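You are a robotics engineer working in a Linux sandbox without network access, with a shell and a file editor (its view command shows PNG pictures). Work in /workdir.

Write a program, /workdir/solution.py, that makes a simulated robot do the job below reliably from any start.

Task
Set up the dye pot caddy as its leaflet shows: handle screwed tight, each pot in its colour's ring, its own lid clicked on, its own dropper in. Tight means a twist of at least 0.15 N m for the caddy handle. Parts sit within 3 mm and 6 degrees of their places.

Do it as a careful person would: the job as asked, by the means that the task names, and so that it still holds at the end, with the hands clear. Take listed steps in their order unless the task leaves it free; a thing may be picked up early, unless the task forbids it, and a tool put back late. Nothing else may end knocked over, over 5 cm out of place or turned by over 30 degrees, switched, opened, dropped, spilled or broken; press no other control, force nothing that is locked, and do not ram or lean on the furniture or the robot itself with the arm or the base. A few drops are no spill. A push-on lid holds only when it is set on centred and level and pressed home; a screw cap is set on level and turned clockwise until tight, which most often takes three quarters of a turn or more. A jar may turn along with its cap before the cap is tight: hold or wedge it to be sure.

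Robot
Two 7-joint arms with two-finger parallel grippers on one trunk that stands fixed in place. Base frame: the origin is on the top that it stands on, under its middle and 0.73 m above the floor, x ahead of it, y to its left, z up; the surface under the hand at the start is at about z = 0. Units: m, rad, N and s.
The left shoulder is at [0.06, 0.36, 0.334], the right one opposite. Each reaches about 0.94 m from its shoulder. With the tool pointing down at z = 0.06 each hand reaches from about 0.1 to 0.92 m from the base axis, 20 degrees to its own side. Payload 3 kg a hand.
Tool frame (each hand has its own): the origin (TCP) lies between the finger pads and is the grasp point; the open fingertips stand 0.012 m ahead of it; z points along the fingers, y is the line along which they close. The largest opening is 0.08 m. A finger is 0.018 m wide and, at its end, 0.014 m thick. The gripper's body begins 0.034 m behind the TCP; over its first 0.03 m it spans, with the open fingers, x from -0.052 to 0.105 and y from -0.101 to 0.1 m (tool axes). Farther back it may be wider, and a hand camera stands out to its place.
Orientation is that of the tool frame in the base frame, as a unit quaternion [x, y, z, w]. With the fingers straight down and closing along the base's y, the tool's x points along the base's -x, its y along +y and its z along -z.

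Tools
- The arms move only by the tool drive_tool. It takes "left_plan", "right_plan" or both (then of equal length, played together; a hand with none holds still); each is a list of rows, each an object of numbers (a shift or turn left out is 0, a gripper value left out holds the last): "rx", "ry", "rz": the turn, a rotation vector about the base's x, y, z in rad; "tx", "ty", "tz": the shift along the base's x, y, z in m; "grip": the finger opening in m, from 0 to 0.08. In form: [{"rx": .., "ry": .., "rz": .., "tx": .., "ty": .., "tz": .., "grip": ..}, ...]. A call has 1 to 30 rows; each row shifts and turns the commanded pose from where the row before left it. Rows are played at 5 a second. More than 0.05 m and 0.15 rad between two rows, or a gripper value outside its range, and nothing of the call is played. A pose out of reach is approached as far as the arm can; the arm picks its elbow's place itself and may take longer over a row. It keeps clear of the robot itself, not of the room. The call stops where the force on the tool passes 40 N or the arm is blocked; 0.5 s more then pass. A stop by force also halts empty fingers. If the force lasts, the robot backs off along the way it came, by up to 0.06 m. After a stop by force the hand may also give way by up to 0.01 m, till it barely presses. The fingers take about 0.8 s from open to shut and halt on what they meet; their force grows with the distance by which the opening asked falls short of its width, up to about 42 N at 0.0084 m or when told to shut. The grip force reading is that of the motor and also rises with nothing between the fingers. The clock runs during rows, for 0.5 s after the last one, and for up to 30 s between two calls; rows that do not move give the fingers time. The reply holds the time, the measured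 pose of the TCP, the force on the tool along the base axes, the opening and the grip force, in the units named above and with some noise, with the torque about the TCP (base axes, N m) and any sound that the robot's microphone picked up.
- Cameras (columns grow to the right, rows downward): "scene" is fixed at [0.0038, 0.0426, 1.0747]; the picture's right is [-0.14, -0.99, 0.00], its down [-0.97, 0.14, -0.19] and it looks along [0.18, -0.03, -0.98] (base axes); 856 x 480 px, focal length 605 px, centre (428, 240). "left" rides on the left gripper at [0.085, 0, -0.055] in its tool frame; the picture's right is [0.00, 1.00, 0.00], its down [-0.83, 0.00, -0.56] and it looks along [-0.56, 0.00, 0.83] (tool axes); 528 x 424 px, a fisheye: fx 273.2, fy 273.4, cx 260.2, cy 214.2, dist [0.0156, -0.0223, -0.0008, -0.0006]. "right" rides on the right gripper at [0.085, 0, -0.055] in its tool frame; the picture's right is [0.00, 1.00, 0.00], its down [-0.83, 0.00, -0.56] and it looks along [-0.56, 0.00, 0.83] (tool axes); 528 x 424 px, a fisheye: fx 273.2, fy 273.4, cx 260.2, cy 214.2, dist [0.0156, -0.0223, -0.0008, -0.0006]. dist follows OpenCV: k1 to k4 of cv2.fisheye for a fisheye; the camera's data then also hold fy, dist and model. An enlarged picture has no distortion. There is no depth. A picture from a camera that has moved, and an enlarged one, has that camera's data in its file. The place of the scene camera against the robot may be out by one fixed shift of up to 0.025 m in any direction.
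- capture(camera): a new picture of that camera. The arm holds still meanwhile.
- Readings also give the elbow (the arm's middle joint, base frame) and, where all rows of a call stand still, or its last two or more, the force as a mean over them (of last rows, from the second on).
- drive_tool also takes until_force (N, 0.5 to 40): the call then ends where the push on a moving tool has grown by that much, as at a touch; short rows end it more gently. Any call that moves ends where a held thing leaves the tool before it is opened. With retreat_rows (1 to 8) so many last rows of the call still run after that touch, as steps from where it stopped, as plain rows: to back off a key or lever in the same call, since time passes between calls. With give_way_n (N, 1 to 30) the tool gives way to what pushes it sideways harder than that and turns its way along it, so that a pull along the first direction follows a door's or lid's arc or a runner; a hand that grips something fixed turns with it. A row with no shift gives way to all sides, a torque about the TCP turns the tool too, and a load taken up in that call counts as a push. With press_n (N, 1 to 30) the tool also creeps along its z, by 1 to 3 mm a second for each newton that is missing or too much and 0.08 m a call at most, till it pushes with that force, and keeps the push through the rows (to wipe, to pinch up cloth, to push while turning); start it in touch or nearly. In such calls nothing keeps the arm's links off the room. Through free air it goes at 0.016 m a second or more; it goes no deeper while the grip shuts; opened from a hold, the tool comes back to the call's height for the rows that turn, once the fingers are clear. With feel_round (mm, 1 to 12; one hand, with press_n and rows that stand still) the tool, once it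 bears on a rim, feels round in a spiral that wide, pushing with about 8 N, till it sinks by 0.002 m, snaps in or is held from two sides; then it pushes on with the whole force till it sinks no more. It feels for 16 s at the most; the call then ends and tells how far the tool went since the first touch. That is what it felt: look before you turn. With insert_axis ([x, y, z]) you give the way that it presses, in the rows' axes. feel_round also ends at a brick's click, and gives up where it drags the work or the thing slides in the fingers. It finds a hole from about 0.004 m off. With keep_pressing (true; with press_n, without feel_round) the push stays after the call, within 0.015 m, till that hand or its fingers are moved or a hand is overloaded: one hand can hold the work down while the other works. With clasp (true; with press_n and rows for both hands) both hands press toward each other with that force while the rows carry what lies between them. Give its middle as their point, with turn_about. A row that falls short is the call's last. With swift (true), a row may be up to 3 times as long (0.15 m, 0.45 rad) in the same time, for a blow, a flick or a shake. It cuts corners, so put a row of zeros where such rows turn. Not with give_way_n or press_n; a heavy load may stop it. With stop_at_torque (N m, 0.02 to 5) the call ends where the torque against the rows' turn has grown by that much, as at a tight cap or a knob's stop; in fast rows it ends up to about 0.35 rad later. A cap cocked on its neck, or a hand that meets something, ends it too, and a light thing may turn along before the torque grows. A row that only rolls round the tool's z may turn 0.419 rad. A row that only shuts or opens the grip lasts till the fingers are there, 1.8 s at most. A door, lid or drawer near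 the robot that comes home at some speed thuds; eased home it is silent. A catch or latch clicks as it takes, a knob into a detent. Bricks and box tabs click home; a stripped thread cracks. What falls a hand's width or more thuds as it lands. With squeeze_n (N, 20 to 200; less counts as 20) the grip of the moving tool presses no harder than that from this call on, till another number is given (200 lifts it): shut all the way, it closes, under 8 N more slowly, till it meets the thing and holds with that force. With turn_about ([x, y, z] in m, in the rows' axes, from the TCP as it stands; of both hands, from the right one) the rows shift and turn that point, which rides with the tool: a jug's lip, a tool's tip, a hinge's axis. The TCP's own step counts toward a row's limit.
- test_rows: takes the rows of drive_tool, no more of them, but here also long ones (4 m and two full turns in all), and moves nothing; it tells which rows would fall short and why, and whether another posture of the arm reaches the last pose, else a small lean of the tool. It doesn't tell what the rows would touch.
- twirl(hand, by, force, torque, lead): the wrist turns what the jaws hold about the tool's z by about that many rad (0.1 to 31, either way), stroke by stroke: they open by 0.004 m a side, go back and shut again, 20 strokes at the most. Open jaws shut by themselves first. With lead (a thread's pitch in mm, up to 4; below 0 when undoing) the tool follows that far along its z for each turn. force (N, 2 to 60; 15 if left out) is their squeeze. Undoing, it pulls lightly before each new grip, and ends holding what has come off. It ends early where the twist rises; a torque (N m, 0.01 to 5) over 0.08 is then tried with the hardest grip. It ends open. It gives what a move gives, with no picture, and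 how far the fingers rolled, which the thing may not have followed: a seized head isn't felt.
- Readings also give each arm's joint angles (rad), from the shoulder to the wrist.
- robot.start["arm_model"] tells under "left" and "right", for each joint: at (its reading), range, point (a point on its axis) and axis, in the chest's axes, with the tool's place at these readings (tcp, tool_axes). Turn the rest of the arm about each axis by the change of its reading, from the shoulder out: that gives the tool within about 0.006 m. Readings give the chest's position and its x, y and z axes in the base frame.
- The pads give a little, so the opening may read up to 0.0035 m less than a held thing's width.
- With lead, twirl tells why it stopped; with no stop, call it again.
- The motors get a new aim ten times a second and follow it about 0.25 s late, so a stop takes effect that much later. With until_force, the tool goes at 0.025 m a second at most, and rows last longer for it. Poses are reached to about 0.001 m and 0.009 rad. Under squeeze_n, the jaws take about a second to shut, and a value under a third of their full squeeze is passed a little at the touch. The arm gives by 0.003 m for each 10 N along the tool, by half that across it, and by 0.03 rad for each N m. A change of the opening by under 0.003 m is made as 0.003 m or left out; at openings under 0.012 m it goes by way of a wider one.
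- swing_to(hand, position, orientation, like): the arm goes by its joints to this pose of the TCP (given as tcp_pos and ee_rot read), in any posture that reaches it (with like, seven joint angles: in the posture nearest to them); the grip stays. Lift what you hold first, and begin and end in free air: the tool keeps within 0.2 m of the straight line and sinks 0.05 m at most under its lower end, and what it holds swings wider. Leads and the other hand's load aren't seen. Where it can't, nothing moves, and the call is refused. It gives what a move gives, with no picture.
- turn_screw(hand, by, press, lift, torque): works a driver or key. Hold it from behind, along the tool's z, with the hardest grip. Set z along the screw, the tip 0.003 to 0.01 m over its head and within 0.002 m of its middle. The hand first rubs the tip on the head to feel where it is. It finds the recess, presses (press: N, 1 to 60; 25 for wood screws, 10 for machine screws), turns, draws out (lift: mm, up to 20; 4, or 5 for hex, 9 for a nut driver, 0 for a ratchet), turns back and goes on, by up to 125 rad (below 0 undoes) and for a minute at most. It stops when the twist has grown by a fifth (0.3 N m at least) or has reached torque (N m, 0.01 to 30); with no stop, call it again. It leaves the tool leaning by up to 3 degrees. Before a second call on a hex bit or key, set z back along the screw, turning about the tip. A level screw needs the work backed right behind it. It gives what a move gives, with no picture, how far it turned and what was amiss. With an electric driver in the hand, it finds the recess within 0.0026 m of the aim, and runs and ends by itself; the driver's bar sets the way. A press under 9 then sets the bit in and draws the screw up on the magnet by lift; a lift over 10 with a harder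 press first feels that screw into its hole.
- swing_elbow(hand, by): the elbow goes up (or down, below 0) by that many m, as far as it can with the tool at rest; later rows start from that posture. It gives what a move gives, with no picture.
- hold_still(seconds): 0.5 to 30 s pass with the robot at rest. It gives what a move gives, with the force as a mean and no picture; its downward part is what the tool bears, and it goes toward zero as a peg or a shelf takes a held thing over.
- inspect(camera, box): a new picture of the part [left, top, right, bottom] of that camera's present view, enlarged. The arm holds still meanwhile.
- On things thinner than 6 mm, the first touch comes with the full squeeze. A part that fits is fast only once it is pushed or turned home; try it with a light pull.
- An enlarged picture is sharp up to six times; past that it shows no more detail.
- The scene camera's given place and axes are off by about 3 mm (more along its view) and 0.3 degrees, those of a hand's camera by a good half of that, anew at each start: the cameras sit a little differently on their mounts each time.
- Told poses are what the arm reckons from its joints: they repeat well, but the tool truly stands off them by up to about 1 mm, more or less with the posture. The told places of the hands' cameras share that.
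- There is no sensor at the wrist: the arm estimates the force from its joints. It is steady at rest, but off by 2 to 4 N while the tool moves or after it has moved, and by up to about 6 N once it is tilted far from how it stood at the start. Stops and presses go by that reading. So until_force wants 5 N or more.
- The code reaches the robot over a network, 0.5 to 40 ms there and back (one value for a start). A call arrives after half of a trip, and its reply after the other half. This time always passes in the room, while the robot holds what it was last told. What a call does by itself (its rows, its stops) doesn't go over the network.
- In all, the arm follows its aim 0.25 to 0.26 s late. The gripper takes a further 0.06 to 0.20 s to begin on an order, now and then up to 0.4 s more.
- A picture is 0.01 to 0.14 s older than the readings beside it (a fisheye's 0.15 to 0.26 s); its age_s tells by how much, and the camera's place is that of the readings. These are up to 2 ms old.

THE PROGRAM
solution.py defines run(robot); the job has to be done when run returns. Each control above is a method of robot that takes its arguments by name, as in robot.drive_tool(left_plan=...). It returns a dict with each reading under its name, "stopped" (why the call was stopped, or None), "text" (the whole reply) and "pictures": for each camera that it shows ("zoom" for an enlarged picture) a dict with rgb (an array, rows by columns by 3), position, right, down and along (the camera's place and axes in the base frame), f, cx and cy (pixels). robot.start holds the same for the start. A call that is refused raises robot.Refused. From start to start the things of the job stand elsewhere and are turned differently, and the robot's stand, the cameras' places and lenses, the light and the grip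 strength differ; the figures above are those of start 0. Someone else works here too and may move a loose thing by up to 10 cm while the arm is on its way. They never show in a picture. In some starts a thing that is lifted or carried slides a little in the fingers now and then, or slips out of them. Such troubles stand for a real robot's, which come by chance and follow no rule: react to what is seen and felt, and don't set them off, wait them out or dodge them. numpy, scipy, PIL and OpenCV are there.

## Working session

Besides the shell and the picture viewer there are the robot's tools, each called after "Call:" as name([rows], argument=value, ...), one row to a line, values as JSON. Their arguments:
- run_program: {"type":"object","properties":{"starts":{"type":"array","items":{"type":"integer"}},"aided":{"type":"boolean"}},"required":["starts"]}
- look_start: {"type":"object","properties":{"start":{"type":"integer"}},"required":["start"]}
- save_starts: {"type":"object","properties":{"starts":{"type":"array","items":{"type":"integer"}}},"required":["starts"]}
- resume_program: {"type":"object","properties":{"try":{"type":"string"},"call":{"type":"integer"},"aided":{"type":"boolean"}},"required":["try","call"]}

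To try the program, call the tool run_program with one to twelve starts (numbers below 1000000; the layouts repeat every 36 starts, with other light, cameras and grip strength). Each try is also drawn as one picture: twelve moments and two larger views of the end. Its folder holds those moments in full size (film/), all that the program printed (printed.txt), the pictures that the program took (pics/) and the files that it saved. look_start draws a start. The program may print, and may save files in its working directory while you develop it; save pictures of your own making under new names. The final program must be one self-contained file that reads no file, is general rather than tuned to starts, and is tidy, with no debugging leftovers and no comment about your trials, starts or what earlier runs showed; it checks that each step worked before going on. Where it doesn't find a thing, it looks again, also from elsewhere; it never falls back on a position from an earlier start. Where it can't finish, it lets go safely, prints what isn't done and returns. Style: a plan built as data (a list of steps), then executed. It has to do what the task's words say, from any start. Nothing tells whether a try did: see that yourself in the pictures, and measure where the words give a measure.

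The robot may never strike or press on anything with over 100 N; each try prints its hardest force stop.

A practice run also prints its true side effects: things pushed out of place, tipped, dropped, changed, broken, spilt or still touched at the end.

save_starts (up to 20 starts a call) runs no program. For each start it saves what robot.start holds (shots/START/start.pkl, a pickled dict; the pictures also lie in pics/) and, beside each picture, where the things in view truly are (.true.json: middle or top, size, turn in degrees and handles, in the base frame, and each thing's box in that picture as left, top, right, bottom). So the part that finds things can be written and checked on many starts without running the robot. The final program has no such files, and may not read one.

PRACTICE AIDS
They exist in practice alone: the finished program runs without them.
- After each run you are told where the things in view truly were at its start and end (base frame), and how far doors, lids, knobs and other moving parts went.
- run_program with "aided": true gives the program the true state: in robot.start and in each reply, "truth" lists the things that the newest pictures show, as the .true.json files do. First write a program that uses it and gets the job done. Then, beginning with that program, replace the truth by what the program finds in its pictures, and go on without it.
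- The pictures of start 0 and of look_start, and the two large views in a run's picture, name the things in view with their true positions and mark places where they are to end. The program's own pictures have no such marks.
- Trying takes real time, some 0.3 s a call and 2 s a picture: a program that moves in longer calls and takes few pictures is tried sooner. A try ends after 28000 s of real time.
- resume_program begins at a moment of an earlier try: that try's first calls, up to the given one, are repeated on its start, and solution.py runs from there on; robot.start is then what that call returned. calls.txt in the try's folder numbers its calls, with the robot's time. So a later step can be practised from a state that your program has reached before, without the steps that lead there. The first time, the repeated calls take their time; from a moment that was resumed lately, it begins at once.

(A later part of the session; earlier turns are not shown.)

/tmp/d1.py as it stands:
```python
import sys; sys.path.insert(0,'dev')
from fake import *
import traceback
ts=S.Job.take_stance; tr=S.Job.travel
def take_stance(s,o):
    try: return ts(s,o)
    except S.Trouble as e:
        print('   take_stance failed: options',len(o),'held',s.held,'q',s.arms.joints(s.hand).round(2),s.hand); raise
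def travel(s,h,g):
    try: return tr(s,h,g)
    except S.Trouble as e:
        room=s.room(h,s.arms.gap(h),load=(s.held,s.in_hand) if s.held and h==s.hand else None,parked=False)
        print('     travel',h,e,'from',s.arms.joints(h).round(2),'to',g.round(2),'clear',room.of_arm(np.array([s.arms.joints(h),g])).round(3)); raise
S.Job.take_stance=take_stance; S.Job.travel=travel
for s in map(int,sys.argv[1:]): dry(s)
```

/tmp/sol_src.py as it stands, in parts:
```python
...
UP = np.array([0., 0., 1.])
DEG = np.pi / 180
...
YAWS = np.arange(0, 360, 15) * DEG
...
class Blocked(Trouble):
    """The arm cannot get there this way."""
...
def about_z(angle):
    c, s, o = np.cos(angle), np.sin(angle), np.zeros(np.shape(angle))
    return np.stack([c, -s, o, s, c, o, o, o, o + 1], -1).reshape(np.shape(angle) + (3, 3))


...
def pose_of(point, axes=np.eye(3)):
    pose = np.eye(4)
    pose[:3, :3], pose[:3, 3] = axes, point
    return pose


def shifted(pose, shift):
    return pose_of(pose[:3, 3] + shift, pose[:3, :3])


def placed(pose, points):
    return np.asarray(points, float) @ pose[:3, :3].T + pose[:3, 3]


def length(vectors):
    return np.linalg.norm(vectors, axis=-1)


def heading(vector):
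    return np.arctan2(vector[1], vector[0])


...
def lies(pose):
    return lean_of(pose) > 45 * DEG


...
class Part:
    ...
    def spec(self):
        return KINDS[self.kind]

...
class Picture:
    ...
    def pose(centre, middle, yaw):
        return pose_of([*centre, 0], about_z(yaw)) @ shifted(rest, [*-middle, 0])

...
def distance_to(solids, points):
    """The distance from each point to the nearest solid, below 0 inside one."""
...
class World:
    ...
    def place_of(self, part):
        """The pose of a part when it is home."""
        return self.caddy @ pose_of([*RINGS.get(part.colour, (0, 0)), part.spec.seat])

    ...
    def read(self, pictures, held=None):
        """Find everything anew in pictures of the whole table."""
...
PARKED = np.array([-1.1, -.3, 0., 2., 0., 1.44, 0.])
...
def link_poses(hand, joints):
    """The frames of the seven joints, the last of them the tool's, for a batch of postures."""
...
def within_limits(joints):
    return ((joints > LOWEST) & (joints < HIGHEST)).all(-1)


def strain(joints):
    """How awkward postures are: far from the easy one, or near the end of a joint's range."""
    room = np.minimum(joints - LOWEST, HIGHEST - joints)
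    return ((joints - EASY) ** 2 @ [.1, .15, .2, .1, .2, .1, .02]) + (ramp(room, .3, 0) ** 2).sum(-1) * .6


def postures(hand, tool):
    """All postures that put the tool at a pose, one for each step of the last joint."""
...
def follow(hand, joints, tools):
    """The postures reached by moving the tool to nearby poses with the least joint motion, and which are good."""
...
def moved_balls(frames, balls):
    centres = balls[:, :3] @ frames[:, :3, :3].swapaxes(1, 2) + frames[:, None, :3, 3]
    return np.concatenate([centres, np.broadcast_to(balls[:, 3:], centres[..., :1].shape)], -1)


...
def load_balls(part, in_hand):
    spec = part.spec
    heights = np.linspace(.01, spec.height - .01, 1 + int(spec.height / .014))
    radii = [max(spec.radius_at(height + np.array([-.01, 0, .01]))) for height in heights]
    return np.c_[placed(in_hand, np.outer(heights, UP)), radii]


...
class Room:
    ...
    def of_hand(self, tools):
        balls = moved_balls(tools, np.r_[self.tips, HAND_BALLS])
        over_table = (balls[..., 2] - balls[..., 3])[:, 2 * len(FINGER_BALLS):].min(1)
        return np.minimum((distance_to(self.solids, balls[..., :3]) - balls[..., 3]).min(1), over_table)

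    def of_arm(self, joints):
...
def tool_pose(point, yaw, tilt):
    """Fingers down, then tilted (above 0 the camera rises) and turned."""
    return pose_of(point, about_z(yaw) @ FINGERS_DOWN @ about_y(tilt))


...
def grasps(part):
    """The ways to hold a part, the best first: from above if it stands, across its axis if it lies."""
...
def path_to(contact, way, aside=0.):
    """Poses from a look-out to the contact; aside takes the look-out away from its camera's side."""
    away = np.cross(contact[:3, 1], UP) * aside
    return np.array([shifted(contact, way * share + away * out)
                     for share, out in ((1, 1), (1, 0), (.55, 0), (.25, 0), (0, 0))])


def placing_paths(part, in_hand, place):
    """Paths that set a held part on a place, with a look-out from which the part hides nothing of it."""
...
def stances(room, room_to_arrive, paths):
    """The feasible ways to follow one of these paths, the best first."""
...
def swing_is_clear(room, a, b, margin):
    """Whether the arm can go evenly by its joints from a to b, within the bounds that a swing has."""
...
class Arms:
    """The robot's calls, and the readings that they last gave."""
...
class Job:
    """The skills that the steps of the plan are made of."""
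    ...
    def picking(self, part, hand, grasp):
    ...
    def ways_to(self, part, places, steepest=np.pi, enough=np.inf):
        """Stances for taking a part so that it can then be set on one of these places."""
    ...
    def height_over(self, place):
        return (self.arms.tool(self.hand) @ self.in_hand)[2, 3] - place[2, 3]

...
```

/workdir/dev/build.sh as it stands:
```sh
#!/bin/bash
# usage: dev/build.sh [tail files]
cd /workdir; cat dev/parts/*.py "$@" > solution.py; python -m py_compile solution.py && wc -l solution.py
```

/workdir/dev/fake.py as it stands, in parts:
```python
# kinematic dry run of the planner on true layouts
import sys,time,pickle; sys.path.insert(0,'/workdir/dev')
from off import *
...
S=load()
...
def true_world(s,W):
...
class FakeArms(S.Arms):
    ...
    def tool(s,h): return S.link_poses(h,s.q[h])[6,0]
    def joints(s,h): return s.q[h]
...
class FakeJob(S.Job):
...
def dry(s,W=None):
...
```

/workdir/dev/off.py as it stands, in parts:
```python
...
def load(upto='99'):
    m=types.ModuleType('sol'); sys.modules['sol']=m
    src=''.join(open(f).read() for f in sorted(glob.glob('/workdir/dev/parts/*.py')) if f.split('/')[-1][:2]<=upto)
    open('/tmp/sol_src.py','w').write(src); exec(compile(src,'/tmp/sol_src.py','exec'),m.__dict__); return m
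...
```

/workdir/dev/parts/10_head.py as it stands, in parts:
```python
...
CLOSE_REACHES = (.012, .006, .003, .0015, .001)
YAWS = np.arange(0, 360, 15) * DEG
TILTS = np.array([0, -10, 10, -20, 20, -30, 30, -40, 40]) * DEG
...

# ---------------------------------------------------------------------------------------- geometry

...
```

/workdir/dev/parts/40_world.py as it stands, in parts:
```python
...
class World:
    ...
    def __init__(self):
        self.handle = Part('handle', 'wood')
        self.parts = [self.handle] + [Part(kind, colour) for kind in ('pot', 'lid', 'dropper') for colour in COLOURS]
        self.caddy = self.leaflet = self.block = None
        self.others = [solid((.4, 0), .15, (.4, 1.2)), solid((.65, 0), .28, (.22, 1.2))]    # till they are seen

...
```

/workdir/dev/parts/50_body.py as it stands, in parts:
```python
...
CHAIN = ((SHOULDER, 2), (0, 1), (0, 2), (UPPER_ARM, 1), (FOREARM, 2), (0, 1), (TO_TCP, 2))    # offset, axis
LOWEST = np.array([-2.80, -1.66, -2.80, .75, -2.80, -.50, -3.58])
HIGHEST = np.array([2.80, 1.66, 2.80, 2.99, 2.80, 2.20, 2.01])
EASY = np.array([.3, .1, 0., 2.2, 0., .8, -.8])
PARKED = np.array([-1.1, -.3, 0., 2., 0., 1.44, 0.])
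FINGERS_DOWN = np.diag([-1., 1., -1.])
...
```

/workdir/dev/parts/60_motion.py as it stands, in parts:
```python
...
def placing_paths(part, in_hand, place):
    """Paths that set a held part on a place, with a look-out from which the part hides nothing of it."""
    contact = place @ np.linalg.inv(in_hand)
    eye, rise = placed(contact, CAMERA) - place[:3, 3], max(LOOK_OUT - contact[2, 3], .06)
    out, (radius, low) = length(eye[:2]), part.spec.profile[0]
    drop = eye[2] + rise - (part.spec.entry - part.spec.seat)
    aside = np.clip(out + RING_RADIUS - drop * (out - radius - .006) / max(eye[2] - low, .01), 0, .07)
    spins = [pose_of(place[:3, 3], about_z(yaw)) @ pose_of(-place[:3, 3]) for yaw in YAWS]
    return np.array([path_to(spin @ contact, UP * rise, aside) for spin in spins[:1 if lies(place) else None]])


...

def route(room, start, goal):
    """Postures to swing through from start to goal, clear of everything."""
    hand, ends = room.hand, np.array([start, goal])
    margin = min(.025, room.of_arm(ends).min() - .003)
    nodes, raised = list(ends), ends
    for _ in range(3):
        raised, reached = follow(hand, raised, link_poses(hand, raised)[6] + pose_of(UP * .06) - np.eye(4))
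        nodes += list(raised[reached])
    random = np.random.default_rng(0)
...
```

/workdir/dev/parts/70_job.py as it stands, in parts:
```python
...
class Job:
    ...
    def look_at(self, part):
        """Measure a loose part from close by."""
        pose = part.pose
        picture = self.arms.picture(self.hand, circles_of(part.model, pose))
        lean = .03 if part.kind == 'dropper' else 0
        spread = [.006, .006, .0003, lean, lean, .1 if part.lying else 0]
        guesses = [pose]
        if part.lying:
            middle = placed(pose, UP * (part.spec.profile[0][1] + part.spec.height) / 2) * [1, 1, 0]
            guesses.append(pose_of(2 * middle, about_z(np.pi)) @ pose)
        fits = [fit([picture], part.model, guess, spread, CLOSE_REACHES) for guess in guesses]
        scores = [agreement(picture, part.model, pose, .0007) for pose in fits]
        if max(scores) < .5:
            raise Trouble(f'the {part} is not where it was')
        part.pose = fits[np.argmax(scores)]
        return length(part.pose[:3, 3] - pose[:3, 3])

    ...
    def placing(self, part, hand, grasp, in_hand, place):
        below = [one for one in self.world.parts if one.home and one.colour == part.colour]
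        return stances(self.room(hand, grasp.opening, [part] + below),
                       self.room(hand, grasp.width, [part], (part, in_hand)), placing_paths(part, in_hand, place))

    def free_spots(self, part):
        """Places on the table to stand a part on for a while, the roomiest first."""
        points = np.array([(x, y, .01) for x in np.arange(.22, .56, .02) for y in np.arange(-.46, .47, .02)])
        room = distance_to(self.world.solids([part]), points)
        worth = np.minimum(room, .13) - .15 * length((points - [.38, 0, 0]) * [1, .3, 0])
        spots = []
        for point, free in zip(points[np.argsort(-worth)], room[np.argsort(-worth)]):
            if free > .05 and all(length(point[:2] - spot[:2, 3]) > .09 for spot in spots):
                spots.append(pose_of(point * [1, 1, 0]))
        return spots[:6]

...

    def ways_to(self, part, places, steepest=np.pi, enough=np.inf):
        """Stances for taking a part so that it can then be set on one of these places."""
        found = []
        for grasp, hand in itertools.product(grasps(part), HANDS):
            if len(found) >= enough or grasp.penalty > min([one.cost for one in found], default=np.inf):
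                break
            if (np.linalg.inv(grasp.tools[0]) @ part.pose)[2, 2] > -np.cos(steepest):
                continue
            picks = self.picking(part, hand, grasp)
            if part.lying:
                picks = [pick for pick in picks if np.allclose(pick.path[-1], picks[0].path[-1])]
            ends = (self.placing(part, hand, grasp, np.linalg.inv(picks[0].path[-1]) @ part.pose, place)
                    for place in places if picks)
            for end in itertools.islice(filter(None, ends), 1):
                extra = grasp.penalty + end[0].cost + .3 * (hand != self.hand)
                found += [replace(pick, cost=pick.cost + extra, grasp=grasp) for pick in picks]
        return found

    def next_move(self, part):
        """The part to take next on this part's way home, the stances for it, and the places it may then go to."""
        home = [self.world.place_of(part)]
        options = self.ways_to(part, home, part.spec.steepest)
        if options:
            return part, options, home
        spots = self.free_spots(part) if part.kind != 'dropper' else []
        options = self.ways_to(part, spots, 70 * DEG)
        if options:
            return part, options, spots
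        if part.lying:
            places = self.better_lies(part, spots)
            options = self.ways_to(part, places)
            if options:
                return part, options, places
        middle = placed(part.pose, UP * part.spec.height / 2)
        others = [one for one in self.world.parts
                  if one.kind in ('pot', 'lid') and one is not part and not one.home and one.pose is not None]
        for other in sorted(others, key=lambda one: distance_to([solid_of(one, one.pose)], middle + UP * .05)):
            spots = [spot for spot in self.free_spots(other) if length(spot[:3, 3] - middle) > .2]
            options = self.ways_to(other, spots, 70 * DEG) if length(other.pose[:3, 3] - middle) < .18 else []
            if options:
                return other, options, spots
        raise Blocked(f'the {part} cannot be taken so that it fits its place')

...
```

View /workdir/view/t.png

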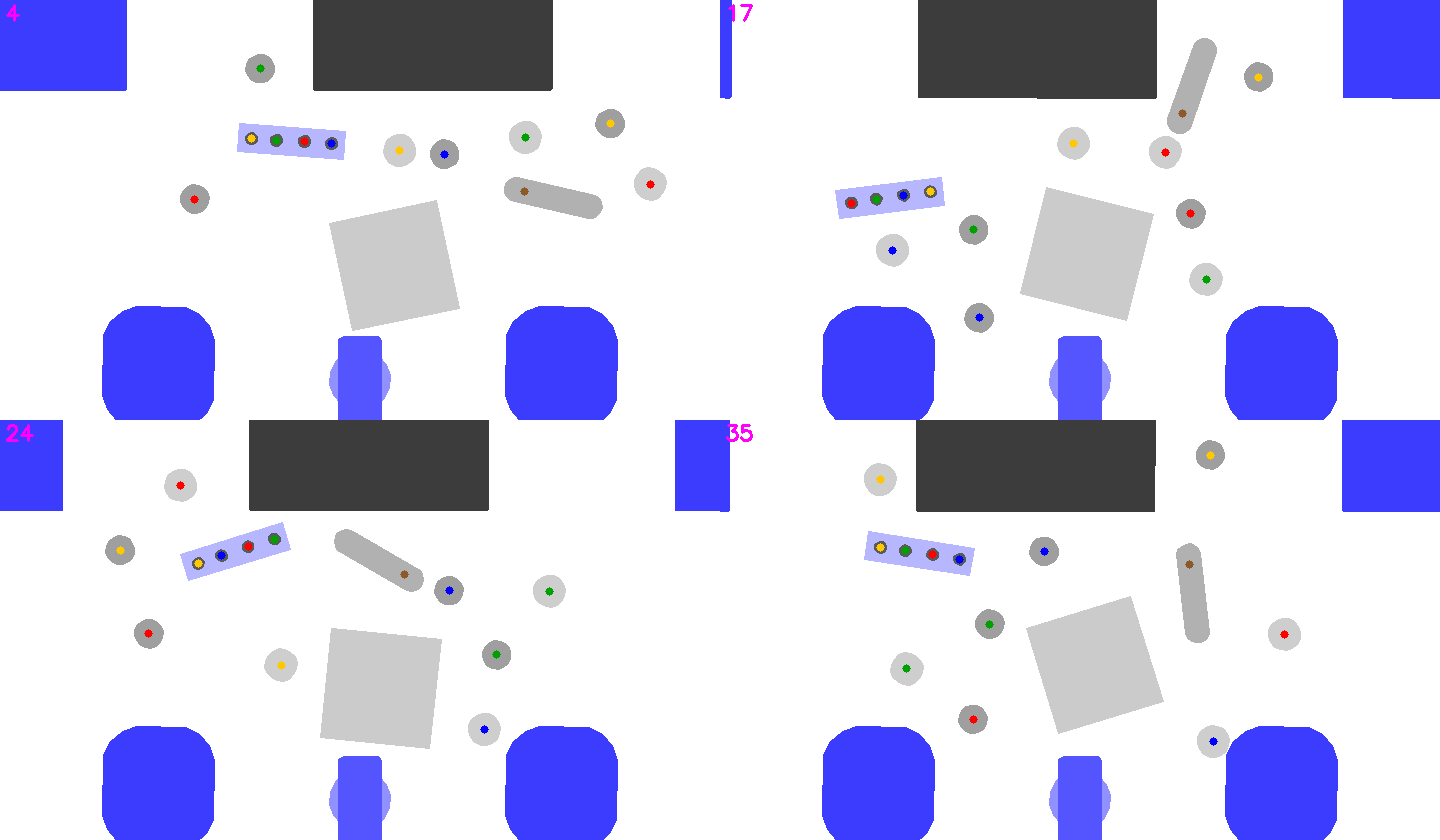

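```bash
cd /workdir && cat > /tmp/d4.py <<'EOF'
import sys; sys.path.insert(0,'dev')
from fake import *
for s,c in ((4,'yellow'),(10,'green')):
    start=pickle.load(open(f'/workdir/shots/{s}/start.pkl','rb'))
    class R: pass
    R.start=start; job=FakeJob(R); job.arms=FakeArms(start); W=job.world; true_world(s,W); W.handle.home=True
    for p in W.parts[1:5]: p.home=True
    part=W.part('pot',c); part.home=False; part.pose=W.place_of(part); res=[]
    for hand in S.HANDS:
        room=job.room(hand,.066,[part])
        for t in range(-40,41,10):
            for yaw in range(0,360,5):
                T=S.tool_pose(part.pose[:3,3]+[0,0,.046],yaw*S.DEG,t*S.DEG); ch=room.of_hand(T[None])[0]
                if ch<-.006: continue
                q=S.postures(hand,T)[::3]
                if not len(q): continue
                cc=room.of_arm(q); k=np.argmax(cc-.002*S.strain(q)); res.append((cc[k],hand[0],t,yaw,ch,S.strain(q[k:k+1])[0]))
    print(s,*['%.0f:%s t%d y%d h%.0f s%.1f;'%(a*1e3,b,c,d,e*1e3,f) for a,b,c,d,e,f in sorted(res,reverse=True)[:14]])
nm=S.Job.next_move
def next_move(s,part):
    r=nm(s,part); print('  ',r[0],'at',r[0].pose[:3,3].round(2),'lying',r[0].lying,'opts',len(r[1]),'cost %.1f'%min(o.cost for o in r[1]),'->',r[2][0][:3,3].round(2),S.lies(r[2][0])); return r
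S.Job.next_move=next_move
S.plan_for0=S.plan_for; S.plan_for=lambda j:S.plan_for0(j)[:1]
dry(24)
EOF
python /tmp/d4.py
```

```text
4 5:r t0 y185 h5 s0.3; 5:l t0 y185 h5 s0.2; 5:r t0 y180 h5 s0.3; 5:l t0 y180 h5 s0.2; 5:r t0 y190 h5 s0.3; 5:l t0 y190 h5 s0.2; 1:r t0 y195 h1 s0.3; 1:l t0 y195 h1 s0.2; -1:r t0 y175 h-1 s0.3; -1:l t0 y175 h-1 s0.2; -2:r t0 y305 h-2 s0.6; -2:l t0 y305 h-2 s0.2; -2:r t10 y200 h-2 s0.5; -2:l t10 y200 h-2 s0.2;
10 17:r t-20 y5 h17 s0.4; 17:r t-20 y0 h17 s0.5; 17:l t-20 y335 h17 s2.6; 17:l t-20 y290 h17 s2.6; 17:r t-10 y355 h17 s0.3; 17:r t-10 y10 h17 s0.3; 17:r t-10 y5 h17 s0.3; 17:r t-10 y0 h17 s0.3; 17:l t-10 y355 h17 s2.0; 17:l t-10 y350 h17 s2.0; 17:l t-10 y295 h17 s1.9; 17:l t-10 y290 h17 s1.9; 17:l t-10 y285 h17 s1.8; 17:l t-10 y10 h17 s1.8;
   handle at [0.46 0.02 0.02] lying True opts 6 cost 3.7 -> [ 0.26 -0.46  0.  ] False
   handle at [ 0.26 -0.46  0.  ] lying False opts 247 cost 2.1 -> [ 0.26 -0.46  0.  ] False
   handle at [ 0.26 -0.46  0.  ] lying False opts 247 cost 2.1 -> [ 0.26 -0.46  0.  ] False
   handle at [ 0.26 -0.46  0.  ] lying False opts 247 cost 2.1 -> [ 0.26 -0.46  0.  ] False
   handle at [ 0.26 -0.46  0.  ] lying False opts 247 cost 2.1 -> [ 0.26 -0.46  0.  ] False
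   handle at [ 0.26 -0.46  0.  ] lying False opts 247 cost 2.1 -> [ 0.26 -0.46  0.  ] False
   handle at [ 0.26 -0.46  0.  ] lying False opts 247 cost 2.1 -> [ 0.26 -0.46  0.  ] False
24 [handle [0.46 0.02]: the handle cannot be taken so that it fits its place] | swings 21 short 0 way 17 t 21
```

```bash
cd /workdir && cat > dev/ed.py <<'EOF'
def sub(p,a,b,new):
    s=open(p).read(); i=s.index(a); j=s.index(b,i) if b else len(s); open(p,'w').write(s[:i]+new+s[j:])
def rep(p,a,new):
    s=open(p).read(); assert a in s,(p,a); open(p,'w').write(s.replace(a,new))
H,T,V,W,B,M,J,P=['/workdir/dev/parts/%s.py'%n for n in('10_head','20_things','30_vision','40_world','50_body','60_motion','70_job','80_plan')]
EOF
python - <<'EOF'
import sys; sys.path.insert(0,'/workdir/dev')
from ed import *
sub(J,"    def free_spots(","    def ways_to(",'''    def onward(self, part, poses, places, steepest):
        """The first few of these poses on the table from which a part could go on to one of the places."""
        before, found, solids = part.pose, [], self.world.solids([part])
        for part.pose in poses:
            balls = load_balls(part, part.pose)
            if ((distance_to(solids, balls[:, :3]) - balls[:, 3]).min() > .02
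                    and self.ways_to(part, places, steepest, enough=1)):
                found.append(part.pose)
                if len(found) == 4:
                    break
        part.pose = before
        return found

    def free_spots(self, part, avoid=None):
        """Places on the table to stand a part on for a while, the roomiest first."""
        points = np.array([(x, y, .01) for x in np.arange(.16, .56, .02) for y in np.arange(-.46, .47, .02)])
        points = points if avoid is None else points[length(points - avoid) > .2]
        room = distance_to(self.world.solids([part]), points)
        spots = []
        for point in points[np.argsort(.15 * length((points - [.38, 0, 0]) * [1, .4, 0]) - np.minimum(room, .13))]:
            if len(spots) < 12 and all(length(point[:2] - spot[:2, 3]) > .07 for spot in spots):
                spots.append(pose_of(point * [1, 1, 0]))
        return self.onward(part, spots, [self.world.place_of(part)], part.spec.steepest)

''')
sub(J,"        if part.lying:\n            places = self.better_lies","        others = [",'''        middle = placed(part.pose, UP * part.spec.height / 2) * [1, 1, 0]
        if part.lying:
            turned = [spot @ pose_of(0, about_z(yaw)) @ shifted(part.pose, -middle) for spot in spots for yaw in YAWS[::3]]
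            places = self.onward(part, turned, spots, 70 * DEG)
            options = self.ways_to(part, places)
            if options:
                return part, options, places
''')
sub(J,"        for other in sorted(others","            if options:\n                return other",'''        others = [one for one in others if length(one.pose[:3, 3] - middle) < .18]
        for other in sorted(others, key=lambda one: length(one.pose[:3, 3] - middle) - one.spec.height):
            spots = self.free_spots(other, middle)
            options = self.ways_to(other, spots, 70 * DEG)
''')
rep(M,'''    return np.array([path_to(spin @ contact, UP * rise, aside) for spin in spins[:1 if lies(place) else None]])''',
'''    return [np.array([path_to(spin @ contact, UP * rise, out) for spin in spins[:1 if lies(place) else None]])
            for out in (aside, 0.)]''')
sub(J,"        return stances(self.room(hand, grasp.opening, [part] + below),","    def onward",'''        rooms = self.room(hand, grasp.opening, [part] + below), self.room(hand, grasp.width, [part], (part, in_hand))
        with_view, without = placing_paths(part, in_hand, place)
        return stances(*rooms, with_view) or [replace(one, cost=one.cost + 1) for one in stances(*rooms, without)]

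''')
sub(M,"def route(","# -------------------------",'''def waypoints(room, ends, margin, count):
    """Clear postures to go by: over both ends, round them, and at random between and above them."""
    found, raised, random = [], ends, np.random.default_rng(count)
    for _ in range(3):
        raised, reached = follow(room.hand, raised, link_poses(room.hand, raised)[6] + pose_of(UP * .06) - np.eye(4))
        found += list(raised[reached])
    between = ends[0] + np.clip(random.uniform(-.3, 1.3, (3 * count, 1)), 0, 1) * (ends[1] - ends[0])
    high = np.c_[between[:, 0] + between[:, 2], np.tile(PARKED[1:6], (3 * count, 1)), between[:, 6]]
    more = between + random.random((3 * count, 1)) ** 2 * (high - between) + random.normal(0, .2, (3 * count, 7))
    more = more[within_limits(more)]
    return np.array(found + list(more[room.of_arm(more) > margin + .01][:count])).reshape(-1, 7)


def route(room, start, goal):
    """Postures to swing through from start to goal, clear of everything."""
    ends = np.array([start, goal])
    for margin, count in ((.025, 40), (.015, 110)):
        margin = min(margin, room.of_arm(ends).min() - .003)
        nodes = np.r_[ends, waypoints(room, ends, margin, count)]
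        costs = length((nodes[:, None] - nodes) * [1, 1, 1, 1, .5, .5, .3]) + .4
        np.fill_diagonal(costs, 0)
        queue, ways = [(0., 0., 0, 0)], {}
        while queue:
            _, cost, node, before = heapq.heappop(queue)
            if node not in ways and (node == 0 or swing_is_clear(room, nodes[before], nodes[node], margin)):
                ways[node] = ways[before] + [node] if node else []
                if node == 1:
                    return nodes[ways[1]]
                for after in set(range(len(nodes))) - set(ways):
                    total = cost + costs[node, after]
                    heapq.heappush(queue, (total + costs[after, 1], total, after, node))
    raise Blocked('there is no clear way for the arm')


''')
EOF
export OMP_NUM_THREADS=1 OPENBLAS_NUM_THREADS=1; (python /tmp/d1.py 4 7 11 10 > /tmp/a.txt 2>&1 & python /tmp/d1.py 17 24 35 12 > /tmp/b.txt 2>&1; wait); cat /tmp/a.txt /tmp/b.txt | cut -c1-260 | awk '!s[substr($0,1,90)]++'
```

```text
4 r+35,l-10 l+10 [yellow pot [ 0.46 -0.45]: the yellow pot cannot be taken so that it fits its place] l+10 l-10 l-10 l+10 r-10 ? l+10 l+0 l+10 l-10 | swings 66 short 0 way 58 t 136
     travel right there is no clear way for the arm from [-1.1  -0.3   0.    2.    0.    1.44  0.  ] to [ 0.96  0.24 -1.34  2.83 -2.68 -0.48 -0.57] clear [0.231 0.019]
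   take_stance failed: options 2 held None q [-1.1  -0.3   0.    2.    0.    1.44  0.  ] right
7 r+45,r+0 r+10 r+10 r-10 l-20 [red lid [ 0.21 -0.39]: no posture of the arms reaches it] l+10 r-10 r+10 r-10 r-10 r-10 l-10 | swings 63 short 0 way 54 t 25
     travel right there is no clear way for the arm from [ 0.37 -0.09  0.16  2.72  0.39  0.5  -1.62] to [-2.03  0.42  1.53  2.84  2.5  -0.5  -1.71] clear [0.038 0.02 ]
   take_stance failed: options 7 held None q [ 0.37 -0.09  0.16  2.72  0.39  0.5  -1.62] right
11 r+35R-15,l-0 l-10 r-10 l-20 l+10 l-10 r-10 [green lid [ 0.21 -0.44]: no posture of the arms reaches it] l-10 l+10 l+10 l+10 l-10 | swings 69 short 0 way 64 t 28
10 r+0R-30,r-25R15,r-0 r+10 l-10 r+40 l+10 r-10 r-20 r-0 l+20 l+10 l+10 r+40 r-10 | swings 81 short 0 way 71 t 33
     travel left there is no clear way for the arm from [ 0.55 -0.43  0.8   2.96  0.91  0.5  -1.31] to [-1.33  0.4   1.55  2.85  2.54 -0.5  -1.81] clear [0.032 0.015]
   take_stance failed: options 1 held None q [ 0.55 -0.43  0.8   2.96  0.91  0.5  -1.31] left
17 r+25,l-0 l-10 r+10 r-10 r+10 r-10 r-10 l-10 [blue lid [0.23 0.34]: no posture of the arms reaches it] l+30 l+10 r-10 r-0 | swings 63 short 0 way 58 t 25
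24 l+35R15,r-0 r-10 l+10 r+20 l+10 l-10 l+10 l+0 l-10 l+10 l+10 l+10 l+0 | swings 71 short 4 way 62 t 26
35 r+35,r-0 r-10 r-20 r-10 r+10 l-10 l-10 r-10 l-10 l+10 l+10 l-10 l-10 | swings 67 short 0 way 62 t 22
12 pot:r+10,r+45,l+0 r+10 r+10 r-10 r-10 r+10 r-10 r+20 r-20 r-10 r-10 r-10 r-10 | swings 64 short 0 way 53 t 27
```

```bash
cd /workdir && cat > /tmp/d5.py <<'EOF'
import sys; sys.path.insert(0,'dev')
from fake import *
parks=[S.PARKED.copy(),np.array([0,-.3,-1.2,2.0,-.3,1.3,0]),np.array([-.5,-.3,-.7,2.0,-.2,1.4,0])]
for p in parks: print(S.link_poses('right',p)[6,0].round(2)[:3,2:].T)
for s,xy in ((17,(.23,.34)),(7,(.21,-.39)),(11,(.21,-.44)),(3,(.185,-.352)),(19,(.178,-.419)),(10,(.06,.235)),(5,(.119,.247)),(0,(.236,.373))):
    start=pickle.load(open(f'/workdir/shots/{s}/start.pkl','rb'))
    class R: pass
    R.start=start; job=FakeJob(R); job.arms=FakeArms(start); W=job.world; true_world(s,W); W.others=W.others[:2]
    for p in W.parts[:5]: p.home=True
    part=min(W.parts[5:9],key=lambda p:np.hypot(*(p.pose[:2,3]-xy)))
    for pk in parks:
        S.PARKED[:]=pk; o=[]
        for g in S.grasps(part):
            e=[job.picking(part,h,g) for h in S.HANDS]; o.append('/'.join('%.1f'%x[0].cost if x else '-' for x in e))
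        print(s,*o)
EOF
python /tmp/d5.py
```

```text
[[ 0.   -0.   -1.  ]
 [ 0.27 -0.77  0.49]]
[[-0.02  0.03 -1.  ]
 [ 0.19 -0.87  0.39]]
[[-0.01  0.02 -1.  ]
 [ 0.19 -0.83  0.45]]
17 -/- -/- 3.6/- -/- -/- -/- -/- -/- -/-
17 -/- -/- 3.6/1.1 -/- -/- -/- -/- -/- -/-
17 -/- -/- 3.6/- -/- -/- -/- -/- -/- -/-
7 -/- -/3.0 -/4.5 -/- -/- 0.6/- 1.0/- -/- 0.5/0.6
7 -/- -/3.0 -/4.5 0.5/- 1.1/- 0.4/- 0.5/- -/- 0.5/0.6
7 -/- -/3.0 -/4.5 2.1/- -/- 0.5/- 0.6/- -/- 0.5/0.6
11 -/- -/2.6 -/2.9 -/- -/- -/- -/3.0 -/- 1.4/0.4
11 -/- -/2.6 -/2.9 -/- -/- 1.9/- 2.5/3.0 -/- 1.2/0.4
11 -/- -/2.6 -/2.9 -/- -/- 1.9/- -/3.0 -/- 1.2/0.4
3 -/- -/- -/- -/- -/- 0.8/- -/- -/- 1.3/-
3 -/- -/- -/- 0.4/- -/- 0.4/- -/- -/- 1.3/-
3 -/- -/- -/- -/- -/- 0.5/- -/- -/- 1.3/-
19 -/- -/- -/- -/- -/- -/- -/- -/- 1.8/2.2
19 -/- -/- -/- -/- -/- 1.5/- 2.4/- -/- 1.3/2.2
19 -/- -/- -/- -/- -/- 1.5/- 2.7/- -/- 1.3/2.2
10 -/- -/- -/- -/1.9 -/- -/- -/- -/- -/3.1
10 -/- -/- -/- -/1.9 -/- -/- -/- -/- -/3.1
10 -/- -/- -/- -/1.9 -/- -/- -/- -/- -/3.1
5 -/- -/- -/- -/0.6 -/- -/0.3 -/2.0 -/- 2.7/1.1
5 -/- -/- -/- -/0.6 -/- -/0.3 -/2.0 -/- 2.7/1.1
5 -/- -/- -/- -/0.6 -/- -/0.3 -/2.0 -/- 2.7/1.1
0 -/- 2.6/- 2.7/- 4.3/1.0 -/2.5 3.4/1.8 3.2/0.8 -/- 0.5/1.0
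0 -/- 2.6/0.5 2.7/1.2 4.3/0.5 -/0.4 3.4/1.8 3.2/0.5 -/- 0.5/0.9
0 -/- 2.6/- 2.7/- 4.3/0.7 -/0.6 3.4/1.8 3.2/0.5 -/- 0.5/1.0
```

```bash
cd /workdir && python - <<'EOF'
import sys; sys.path.insert(0,'/workdir/dev')
from ed import *
rep(B,"PARKED = np.array([-1.1, -.3, 0., 2., 0., 1.44, 0.])","HIGH = np.array([0., -.3, 0., 2., 0., 1.44, 0.])\nPARKED = np.array([0., -.35, -1.1, 1.8, -.3, 1.45, 0.])")
rep(M,"np.tile(PARKED[1:6]","np.tile(HIGH[1:6]")
rep(B,"-2.80, -.50, -3.58","-2.20, -.40, -3.58"); rep(B,"2.99, 2.80, 2.20","2.99, 2.20, 2.20")
EOF
cat > /tmp/d4.py <<'EOF'
import sys; sys.path.insert(0,'dev')
from fake import *
print(S.link_poses('right',S.PARKED)[6,0].round(2)[:3,2:].T)
s,c=4,'yellow'
start=pickle.load(open(f'/workdir/shots/{s}/start.pkl','rb'))
class R: pass
R.start=start; job=FakeJob(R); job.arms=FakeArms(start); W=job.world; true_world(s,W); W.handle.home=True
part=W.part('pot',c); g=S.grasps(part)[0]; ih=np.linalg.inv(g.tools[0])@part.pose
room=job.room('right',g.opening,[part]); 
P=S.placing_paths(part,ih,W.place_of(part))[1]
for k in (11,12,13): 
    print(k*15,(room.of_hand(P[k])*1e3).round(1))
    b=S.moved_balls(P[k,-1:],np.r_[room.tips,S.HAND_BALLS])[0]; d=S.distance_to(room.solids,b[:,:3])-b[:,3]
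    for i in np.argsort(d)[:4]: print('   ',np.r_[room.tips,S.HAND_BALLS][i].round(3),b[i,:3].round(3),round(d[i]*1e3,1))
print(W.caddy[:2,3])
EOF
python /tmp/d4.py; ls runs/*start28* runs/008_start0/pics | head -30
```

```text
[[ 0.04 -0.05 -1.  ]
 [ 0.21 -0.87  0.5 ]]
165 [ 29.4  29.4   8.8 -11.6 -28. ]
    [ 0.    -0.082 -0.054  0.021] [ 0.057 -0.015  0.108] -28.0
    [ 0.011 -0.094 -0.043  0.01 ] [ 0.045 -0.004  0.097] -28.0
    [ 0.    -0.066 -0.054  0.021] [ 0.073 -0.016  0.108] -25.7
    [-0.011 -0.094 -0.043  0.01 ] [ 0.044 -0.026  0.097] -22.3
180 [ 37.2  37.2  11.8  -5.8 -22.6]
    [ 0.    -0.066 -0.054  0.021] [ 0.075 -0.033  0.108] -22.6
    [ 0.    -0.082 -0.054  0.021] [ 0.059 -0.037  0.108] -22.3
    [ 0.011 -0.094 -0.043  0.01 ] [ 0.045 -0.028  0.097] -19.6
    [ 0.    -0.072 -0.08   0.033] [ 0.068 -0.035  0.134] -14.0
195 [46.6 46.6 16.7  4.4 -8.7]
    [ 0.    -0.072 -0.08   0.033] [ 0.075 -0.052  0.134] -8.7
    [ 0.    -0.066 -0.054  0.021] [ 0.08  -0.049  0.108] -6.3
    [ 0.    -0.048 -0.08   0.033] [ 0.096 -0.041  0.134] -4.6
    [ 0.    -0.082 -0.054  0.021] [ 0.066 -0.057  0.108] -2.1
[ 0.204 -0.062]
runs/007_start28:
calls.txt
film
film.png
pics
printed.txt
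solution.py

runs/008_start0/pics:
000_left.json
000_left.png
000_right.json
000_right.png
000_scene.json
000_scene.png
006_right.json
006_right.png
010_right.json
010_right.png
013_right.json
013_right.png
020_right.json
020_right.png
026_right.json
026_right.png
028_zoom.json
028_zoom.png
030_zoom.json
030_zoom.png
```

```bash
cd /workdir && python - <<'EOF'
import sys; sys.path.insert(0,'/workdir/dev')
from ed import *
rep(H,"YAWS = np.arange(0, 360, 15) * DEG","YAWS = np.arange(0, 360, 7.5) * DEG")
rep(J,"for yaw in YAWS[::3]]","for yaw in YAWS[::6]]")
EOF
cat > dev/tail.py <<'EOF'


# ---- debug harness (not part of the final program)
import time as _time, traceback as _tb, pickle as _pk
np.set_printoptions(precision=4, suppress=True, linewidth=200)
_L = open('log.txt', 'w'); _S = {'n': 0, 'truth': [], 'job': None}
def _log(*a):
    job = _S['job']; print('%4d %6.1f' % (_S['n'], job.arms.now['time'] if job else 0), *a, file=_L, flush=True)
def _true(kind, point):
    name = {'handle': 'caddy handle', 'pot': 'dye pot', 'lid': 'pot lid', 'dropper': 'dropper', 'caddy': 'pot caddy'}[kind]
    c = [t for t in _S['truth'] if t['name'] == name]
    if not c: return ''
    t = min(c, key=lambda t: length(np.array(t['centre']) - point))
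    return 'ERR(mm) %s tilt %s yaw %s' % (((point - t['centre']) * 1e3).round(1), t.get('tilt'), t.get('yaw'))
def _mid(part, pose): return placed(pose, UP * part.spec.height / 2)
_call = Arms.call
def _c(self, name, **k):
    _S['n'] += 1
    try: r = _call(self, name, **k)
    except Trouble as e:
        _S['n'] -= 0; _log('   REFUSED', str(e)[:200]); raise
    if r.get('truth'): _S['truth'] = r['truth']
    h = k.get('hand') or k.get('camera') or ('left' if 'left_plan' in k else 'right')
    o = {a: b for a, b in k.items() if not a.endswith('_plan') and a not in ('hand', 'position', 'orientation', 'like', 'camera')}
    if name in ('drive_tool', 'swing_to', 'twirl'):
        rows = k.get(h + '_plan', [])
        d = np.sum([[x.get(a, 0) for a in ('tx', 'ty', 'tz', 'rx', 'ry', 'rz')] for x in rows], 0) if rows else ''
        _log('   ', name[:5], h[0], d if name != 'swing_to' else 'dq %.2f' % np.abs(self.joints(h) - k['like']).max(), o or '', '-> p', self.tool(h)[:3, 3], 'F', np.round(r[h + '_force'], 0),
             'gap', r[h + '_finger_gap'], 'STOP: ' + r['stopped'] if r['stopped'] else '', 'HEARD ' + str(r['heard']) if r.get('heard') else '',
             'tq %s' % r[h + '_wrist_torque'] if 'stop_at_torque' in k else '')
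    elif name != 'hold_still': _log('   ', name, h[0], o or '', r.get(h + ' hand would fall short') or '')
    return r
Arms.call = _c
def _wrap(name, before=None, after=None):
    f = getattr(Job, name)
    def g(self, *a, **k):
        _S['job'] = self; t0 = _time.process_time()
        if before: _log(name, before(self, *a))
        try: r = f(self, *a, **k)
        except Trouble as e:
            _log(name, 'TROUBLE', e); raise
        if after: _log(name, after(self, r, *a), 'cpu %.1f' % (_time.process_time() - t0) if _time.process_time() - t0 > 2 else '')
        return r
    setattr(Job, name, g)
def _world(job):
    W = job.world
    _pk.dump({'parts': [(p.pose, p.home) for p in W.parts], 'caddy': W.caddy, 'leaflet': W.leaflet, 'block': W.block, 'others': W.others}, open('world%03d.pkl' % _S['n'], 'wb'))
    return ' '.join('%s:%s' % (p, 'HOME' if p.home else None if p.pose is None else str(_mid(p, p.pose)[:2].round(3)) + 'L' * int(p.lying)) for p in W.parts) + ' caddy %s %.1f' % (W.caddy[:2, 3], heading(W.caddy[:, 0]) / DEG)
def _tilt(T): return 'yaw %.0f tilt %.0f roll %.0f' % (heading(T[:, 1]) / DEG - 90, np.arctan2(T[2, 0], -T[2, 2]) / DEG, np.arcsin(T[2, 1]) / DEG)
_wrap('survey', None, lambda s, r, *a: _world(s))
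_wrap('fit_part', lambda s, p: '========== %s' % p, lambda s, r, p: 'done')
_wrap('tighten', lambda s, p: '==========', lambda s, r, p: 'done')
_wrap('recover', lambda s: '!!!!!!')
_wrap('check_surroundings')
_wrap('take', lambda s, p, o: '%s %d options' % (p, len(o)), lambda s, r, p, o: r)
_wrap('put_down', lambda s, p: p[0][:3, 3] if p else None)
_wrap('take_stance', None, lambda s, r, o: '%s %s cost %.2f q %s' % (r.hand, _tilt(r.path[-1]), r.cost, r.joints.round(2)))
_wrap('look_at', None, lambda s, r, p: '%s moved %.1f mm %s' % (p, r * 1e3, _true(p.kind, _mid(p, p.pose))))
_wrap('look_in_hand', lambda s, p: '%s axis %s' % (s.in_hand[:3, 3] * 1e3, s.in_hand[:3, 2]), lambda s, r, p: '%s axis %s %s' % (s.in_hand[:3, 3] * 1e3, s.in_hand[:3, 2], _true(s.held.kind, _mid(s.held, s.arms.tool(s.hand) @ s.in_hand))))
_wrap('look_at_place', None, lambda s, r, p: '%s caddy %s %.1f %s' % (r[:3, 3], s.world.caddy[:3, 3], heading(s.world.caddy[:, 0]) / DEG, _true('caddy', s.world.caddy[:3, 3] + [0, 0, .019])))
_wrap('seat', None, lambda s, r, p, place: '%s height %.1f mm, off %s' % (r, s.height_over(place) * 1e3, ((s.arms.tool(s.hand) @ s.in_hand)[:2, 3] - place[:2, 3]) * 1e3))
_run = run
def run(robot):
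    try: _run(robot)
    except Exception:
        _log(_tb.format_exc()); print(_tb.format_exc()[-600:])
    _log('END')
EOF
dev/build.sh dev/tail.py; export OMP_NUM_THREADS=1 OPENBLAS_NUM_THREADS=1; (timeout 570 python dev/fake.py 4 7 11 17 > /tmp/a.txt 2>&1 &)
```

```text
1572 solution.py
```

Call:
run_program(starts=[0], aided=true)

```text
start 0: the program ran to its end; ended at 793 s after 531 calls; force stops 0; side effects: none; picture: runs/020_start0/film.png
truly, at the start (base frame, m): pot caddy middle [0.341, -0.159, 0.019], turned 172.0 degrees; dye pot middle [0.242, -0.342, 0.029], turned 66.0 degrees; dropper middle [0.354, 0.223, 0.058], turned -108.0 degrees; dye pot middle [0.174, 0.129, 0.029], turned -117.0 degrees; dropper middle [0.382, 0.314, 0.058], turned -108.0 degrees; dye pot middle [0.158, -0.164, 0.029], turned 115.0 degrees; dropper middle [0.339, 0.177, 0.058], turned -108.0 degrees; dye pot middle [0.328, 0.069, 0.029], turned -75.0 degrees; dropper middle [0.368, 0.271, 0.058], turned -108.0 degrees; caddy handle middle [0.387, -0.393, 0.02], turned 63.0 degrees; pot lid middle [0.133, 0.24, 0.011], turned -135.0 degrees; pot lid middle [0.204, 0.041, 0.011], turned -83.0 degrees; pot lid middle [0.236, 0.373, 0.011], turned -150.0 degrees; pot lid middle [0.111, 0.024, 0.011], turned 32.0 degrees; dye pot caddy leaflet middle [0.576, -0.103, 0.133], turned -90.0 degrees; dropper block middle [0.36, 0.246, 0.02], turned -108.0 degrees
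truly, at the end (base frame, m): pot caddy middle [0.342, -0.158, 0.019], turned 173.0 degrees; dye pot middle [0.39, -0.219, 0.037], turned 14.0 degrees; dropper middle [0.39, -0.219, 0.072], turned -33.0 degrees; dye pot middle [0.28, -0.206, 0.037], turned 114.0 degrees; dropper middle [0.28, -0.207, 0.072], turned 5.0 degrees; dye pot middle [0.158, -0.164, 0.029], turned 115.0 degrees; dropper middle [0.338, 0.177, 0.058], turned -108.0 degrees; dye pot middle [0.295, -0.098, 0.037], turned 167.0 degrees; dropper middle [0.295, -0.098, 0.072], turned -31.0 degrees; caddy handle middle [0.342, -0.158, 0.091], turned 30.0 degrees; pot lid middle [0.39, -0.219, 0.068], turned -103.0 degrees; pot lid middle [0.28, -0.206, 0.068], turned 134.0 degrees; pot lid middle [0.236, 0.373, 0.011], turned -150.0 degrees; pot lid middle [0.295, -0.098, 0.068], turned 62.0 degrees
set the green pot in its ring: the green pot is not where it was
set the green pot in its ring: the green pot is not where it was
set the green pot in its ring: the green pot is not where it was
set the green pot in its ring: the green pot is not where it was
set the green pot in its ring: the green pot is not where it was
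NOT DONE: set the green pot in its ring
NOT DONE: click the green lid on
NOT DONE: put the green dropper in
```

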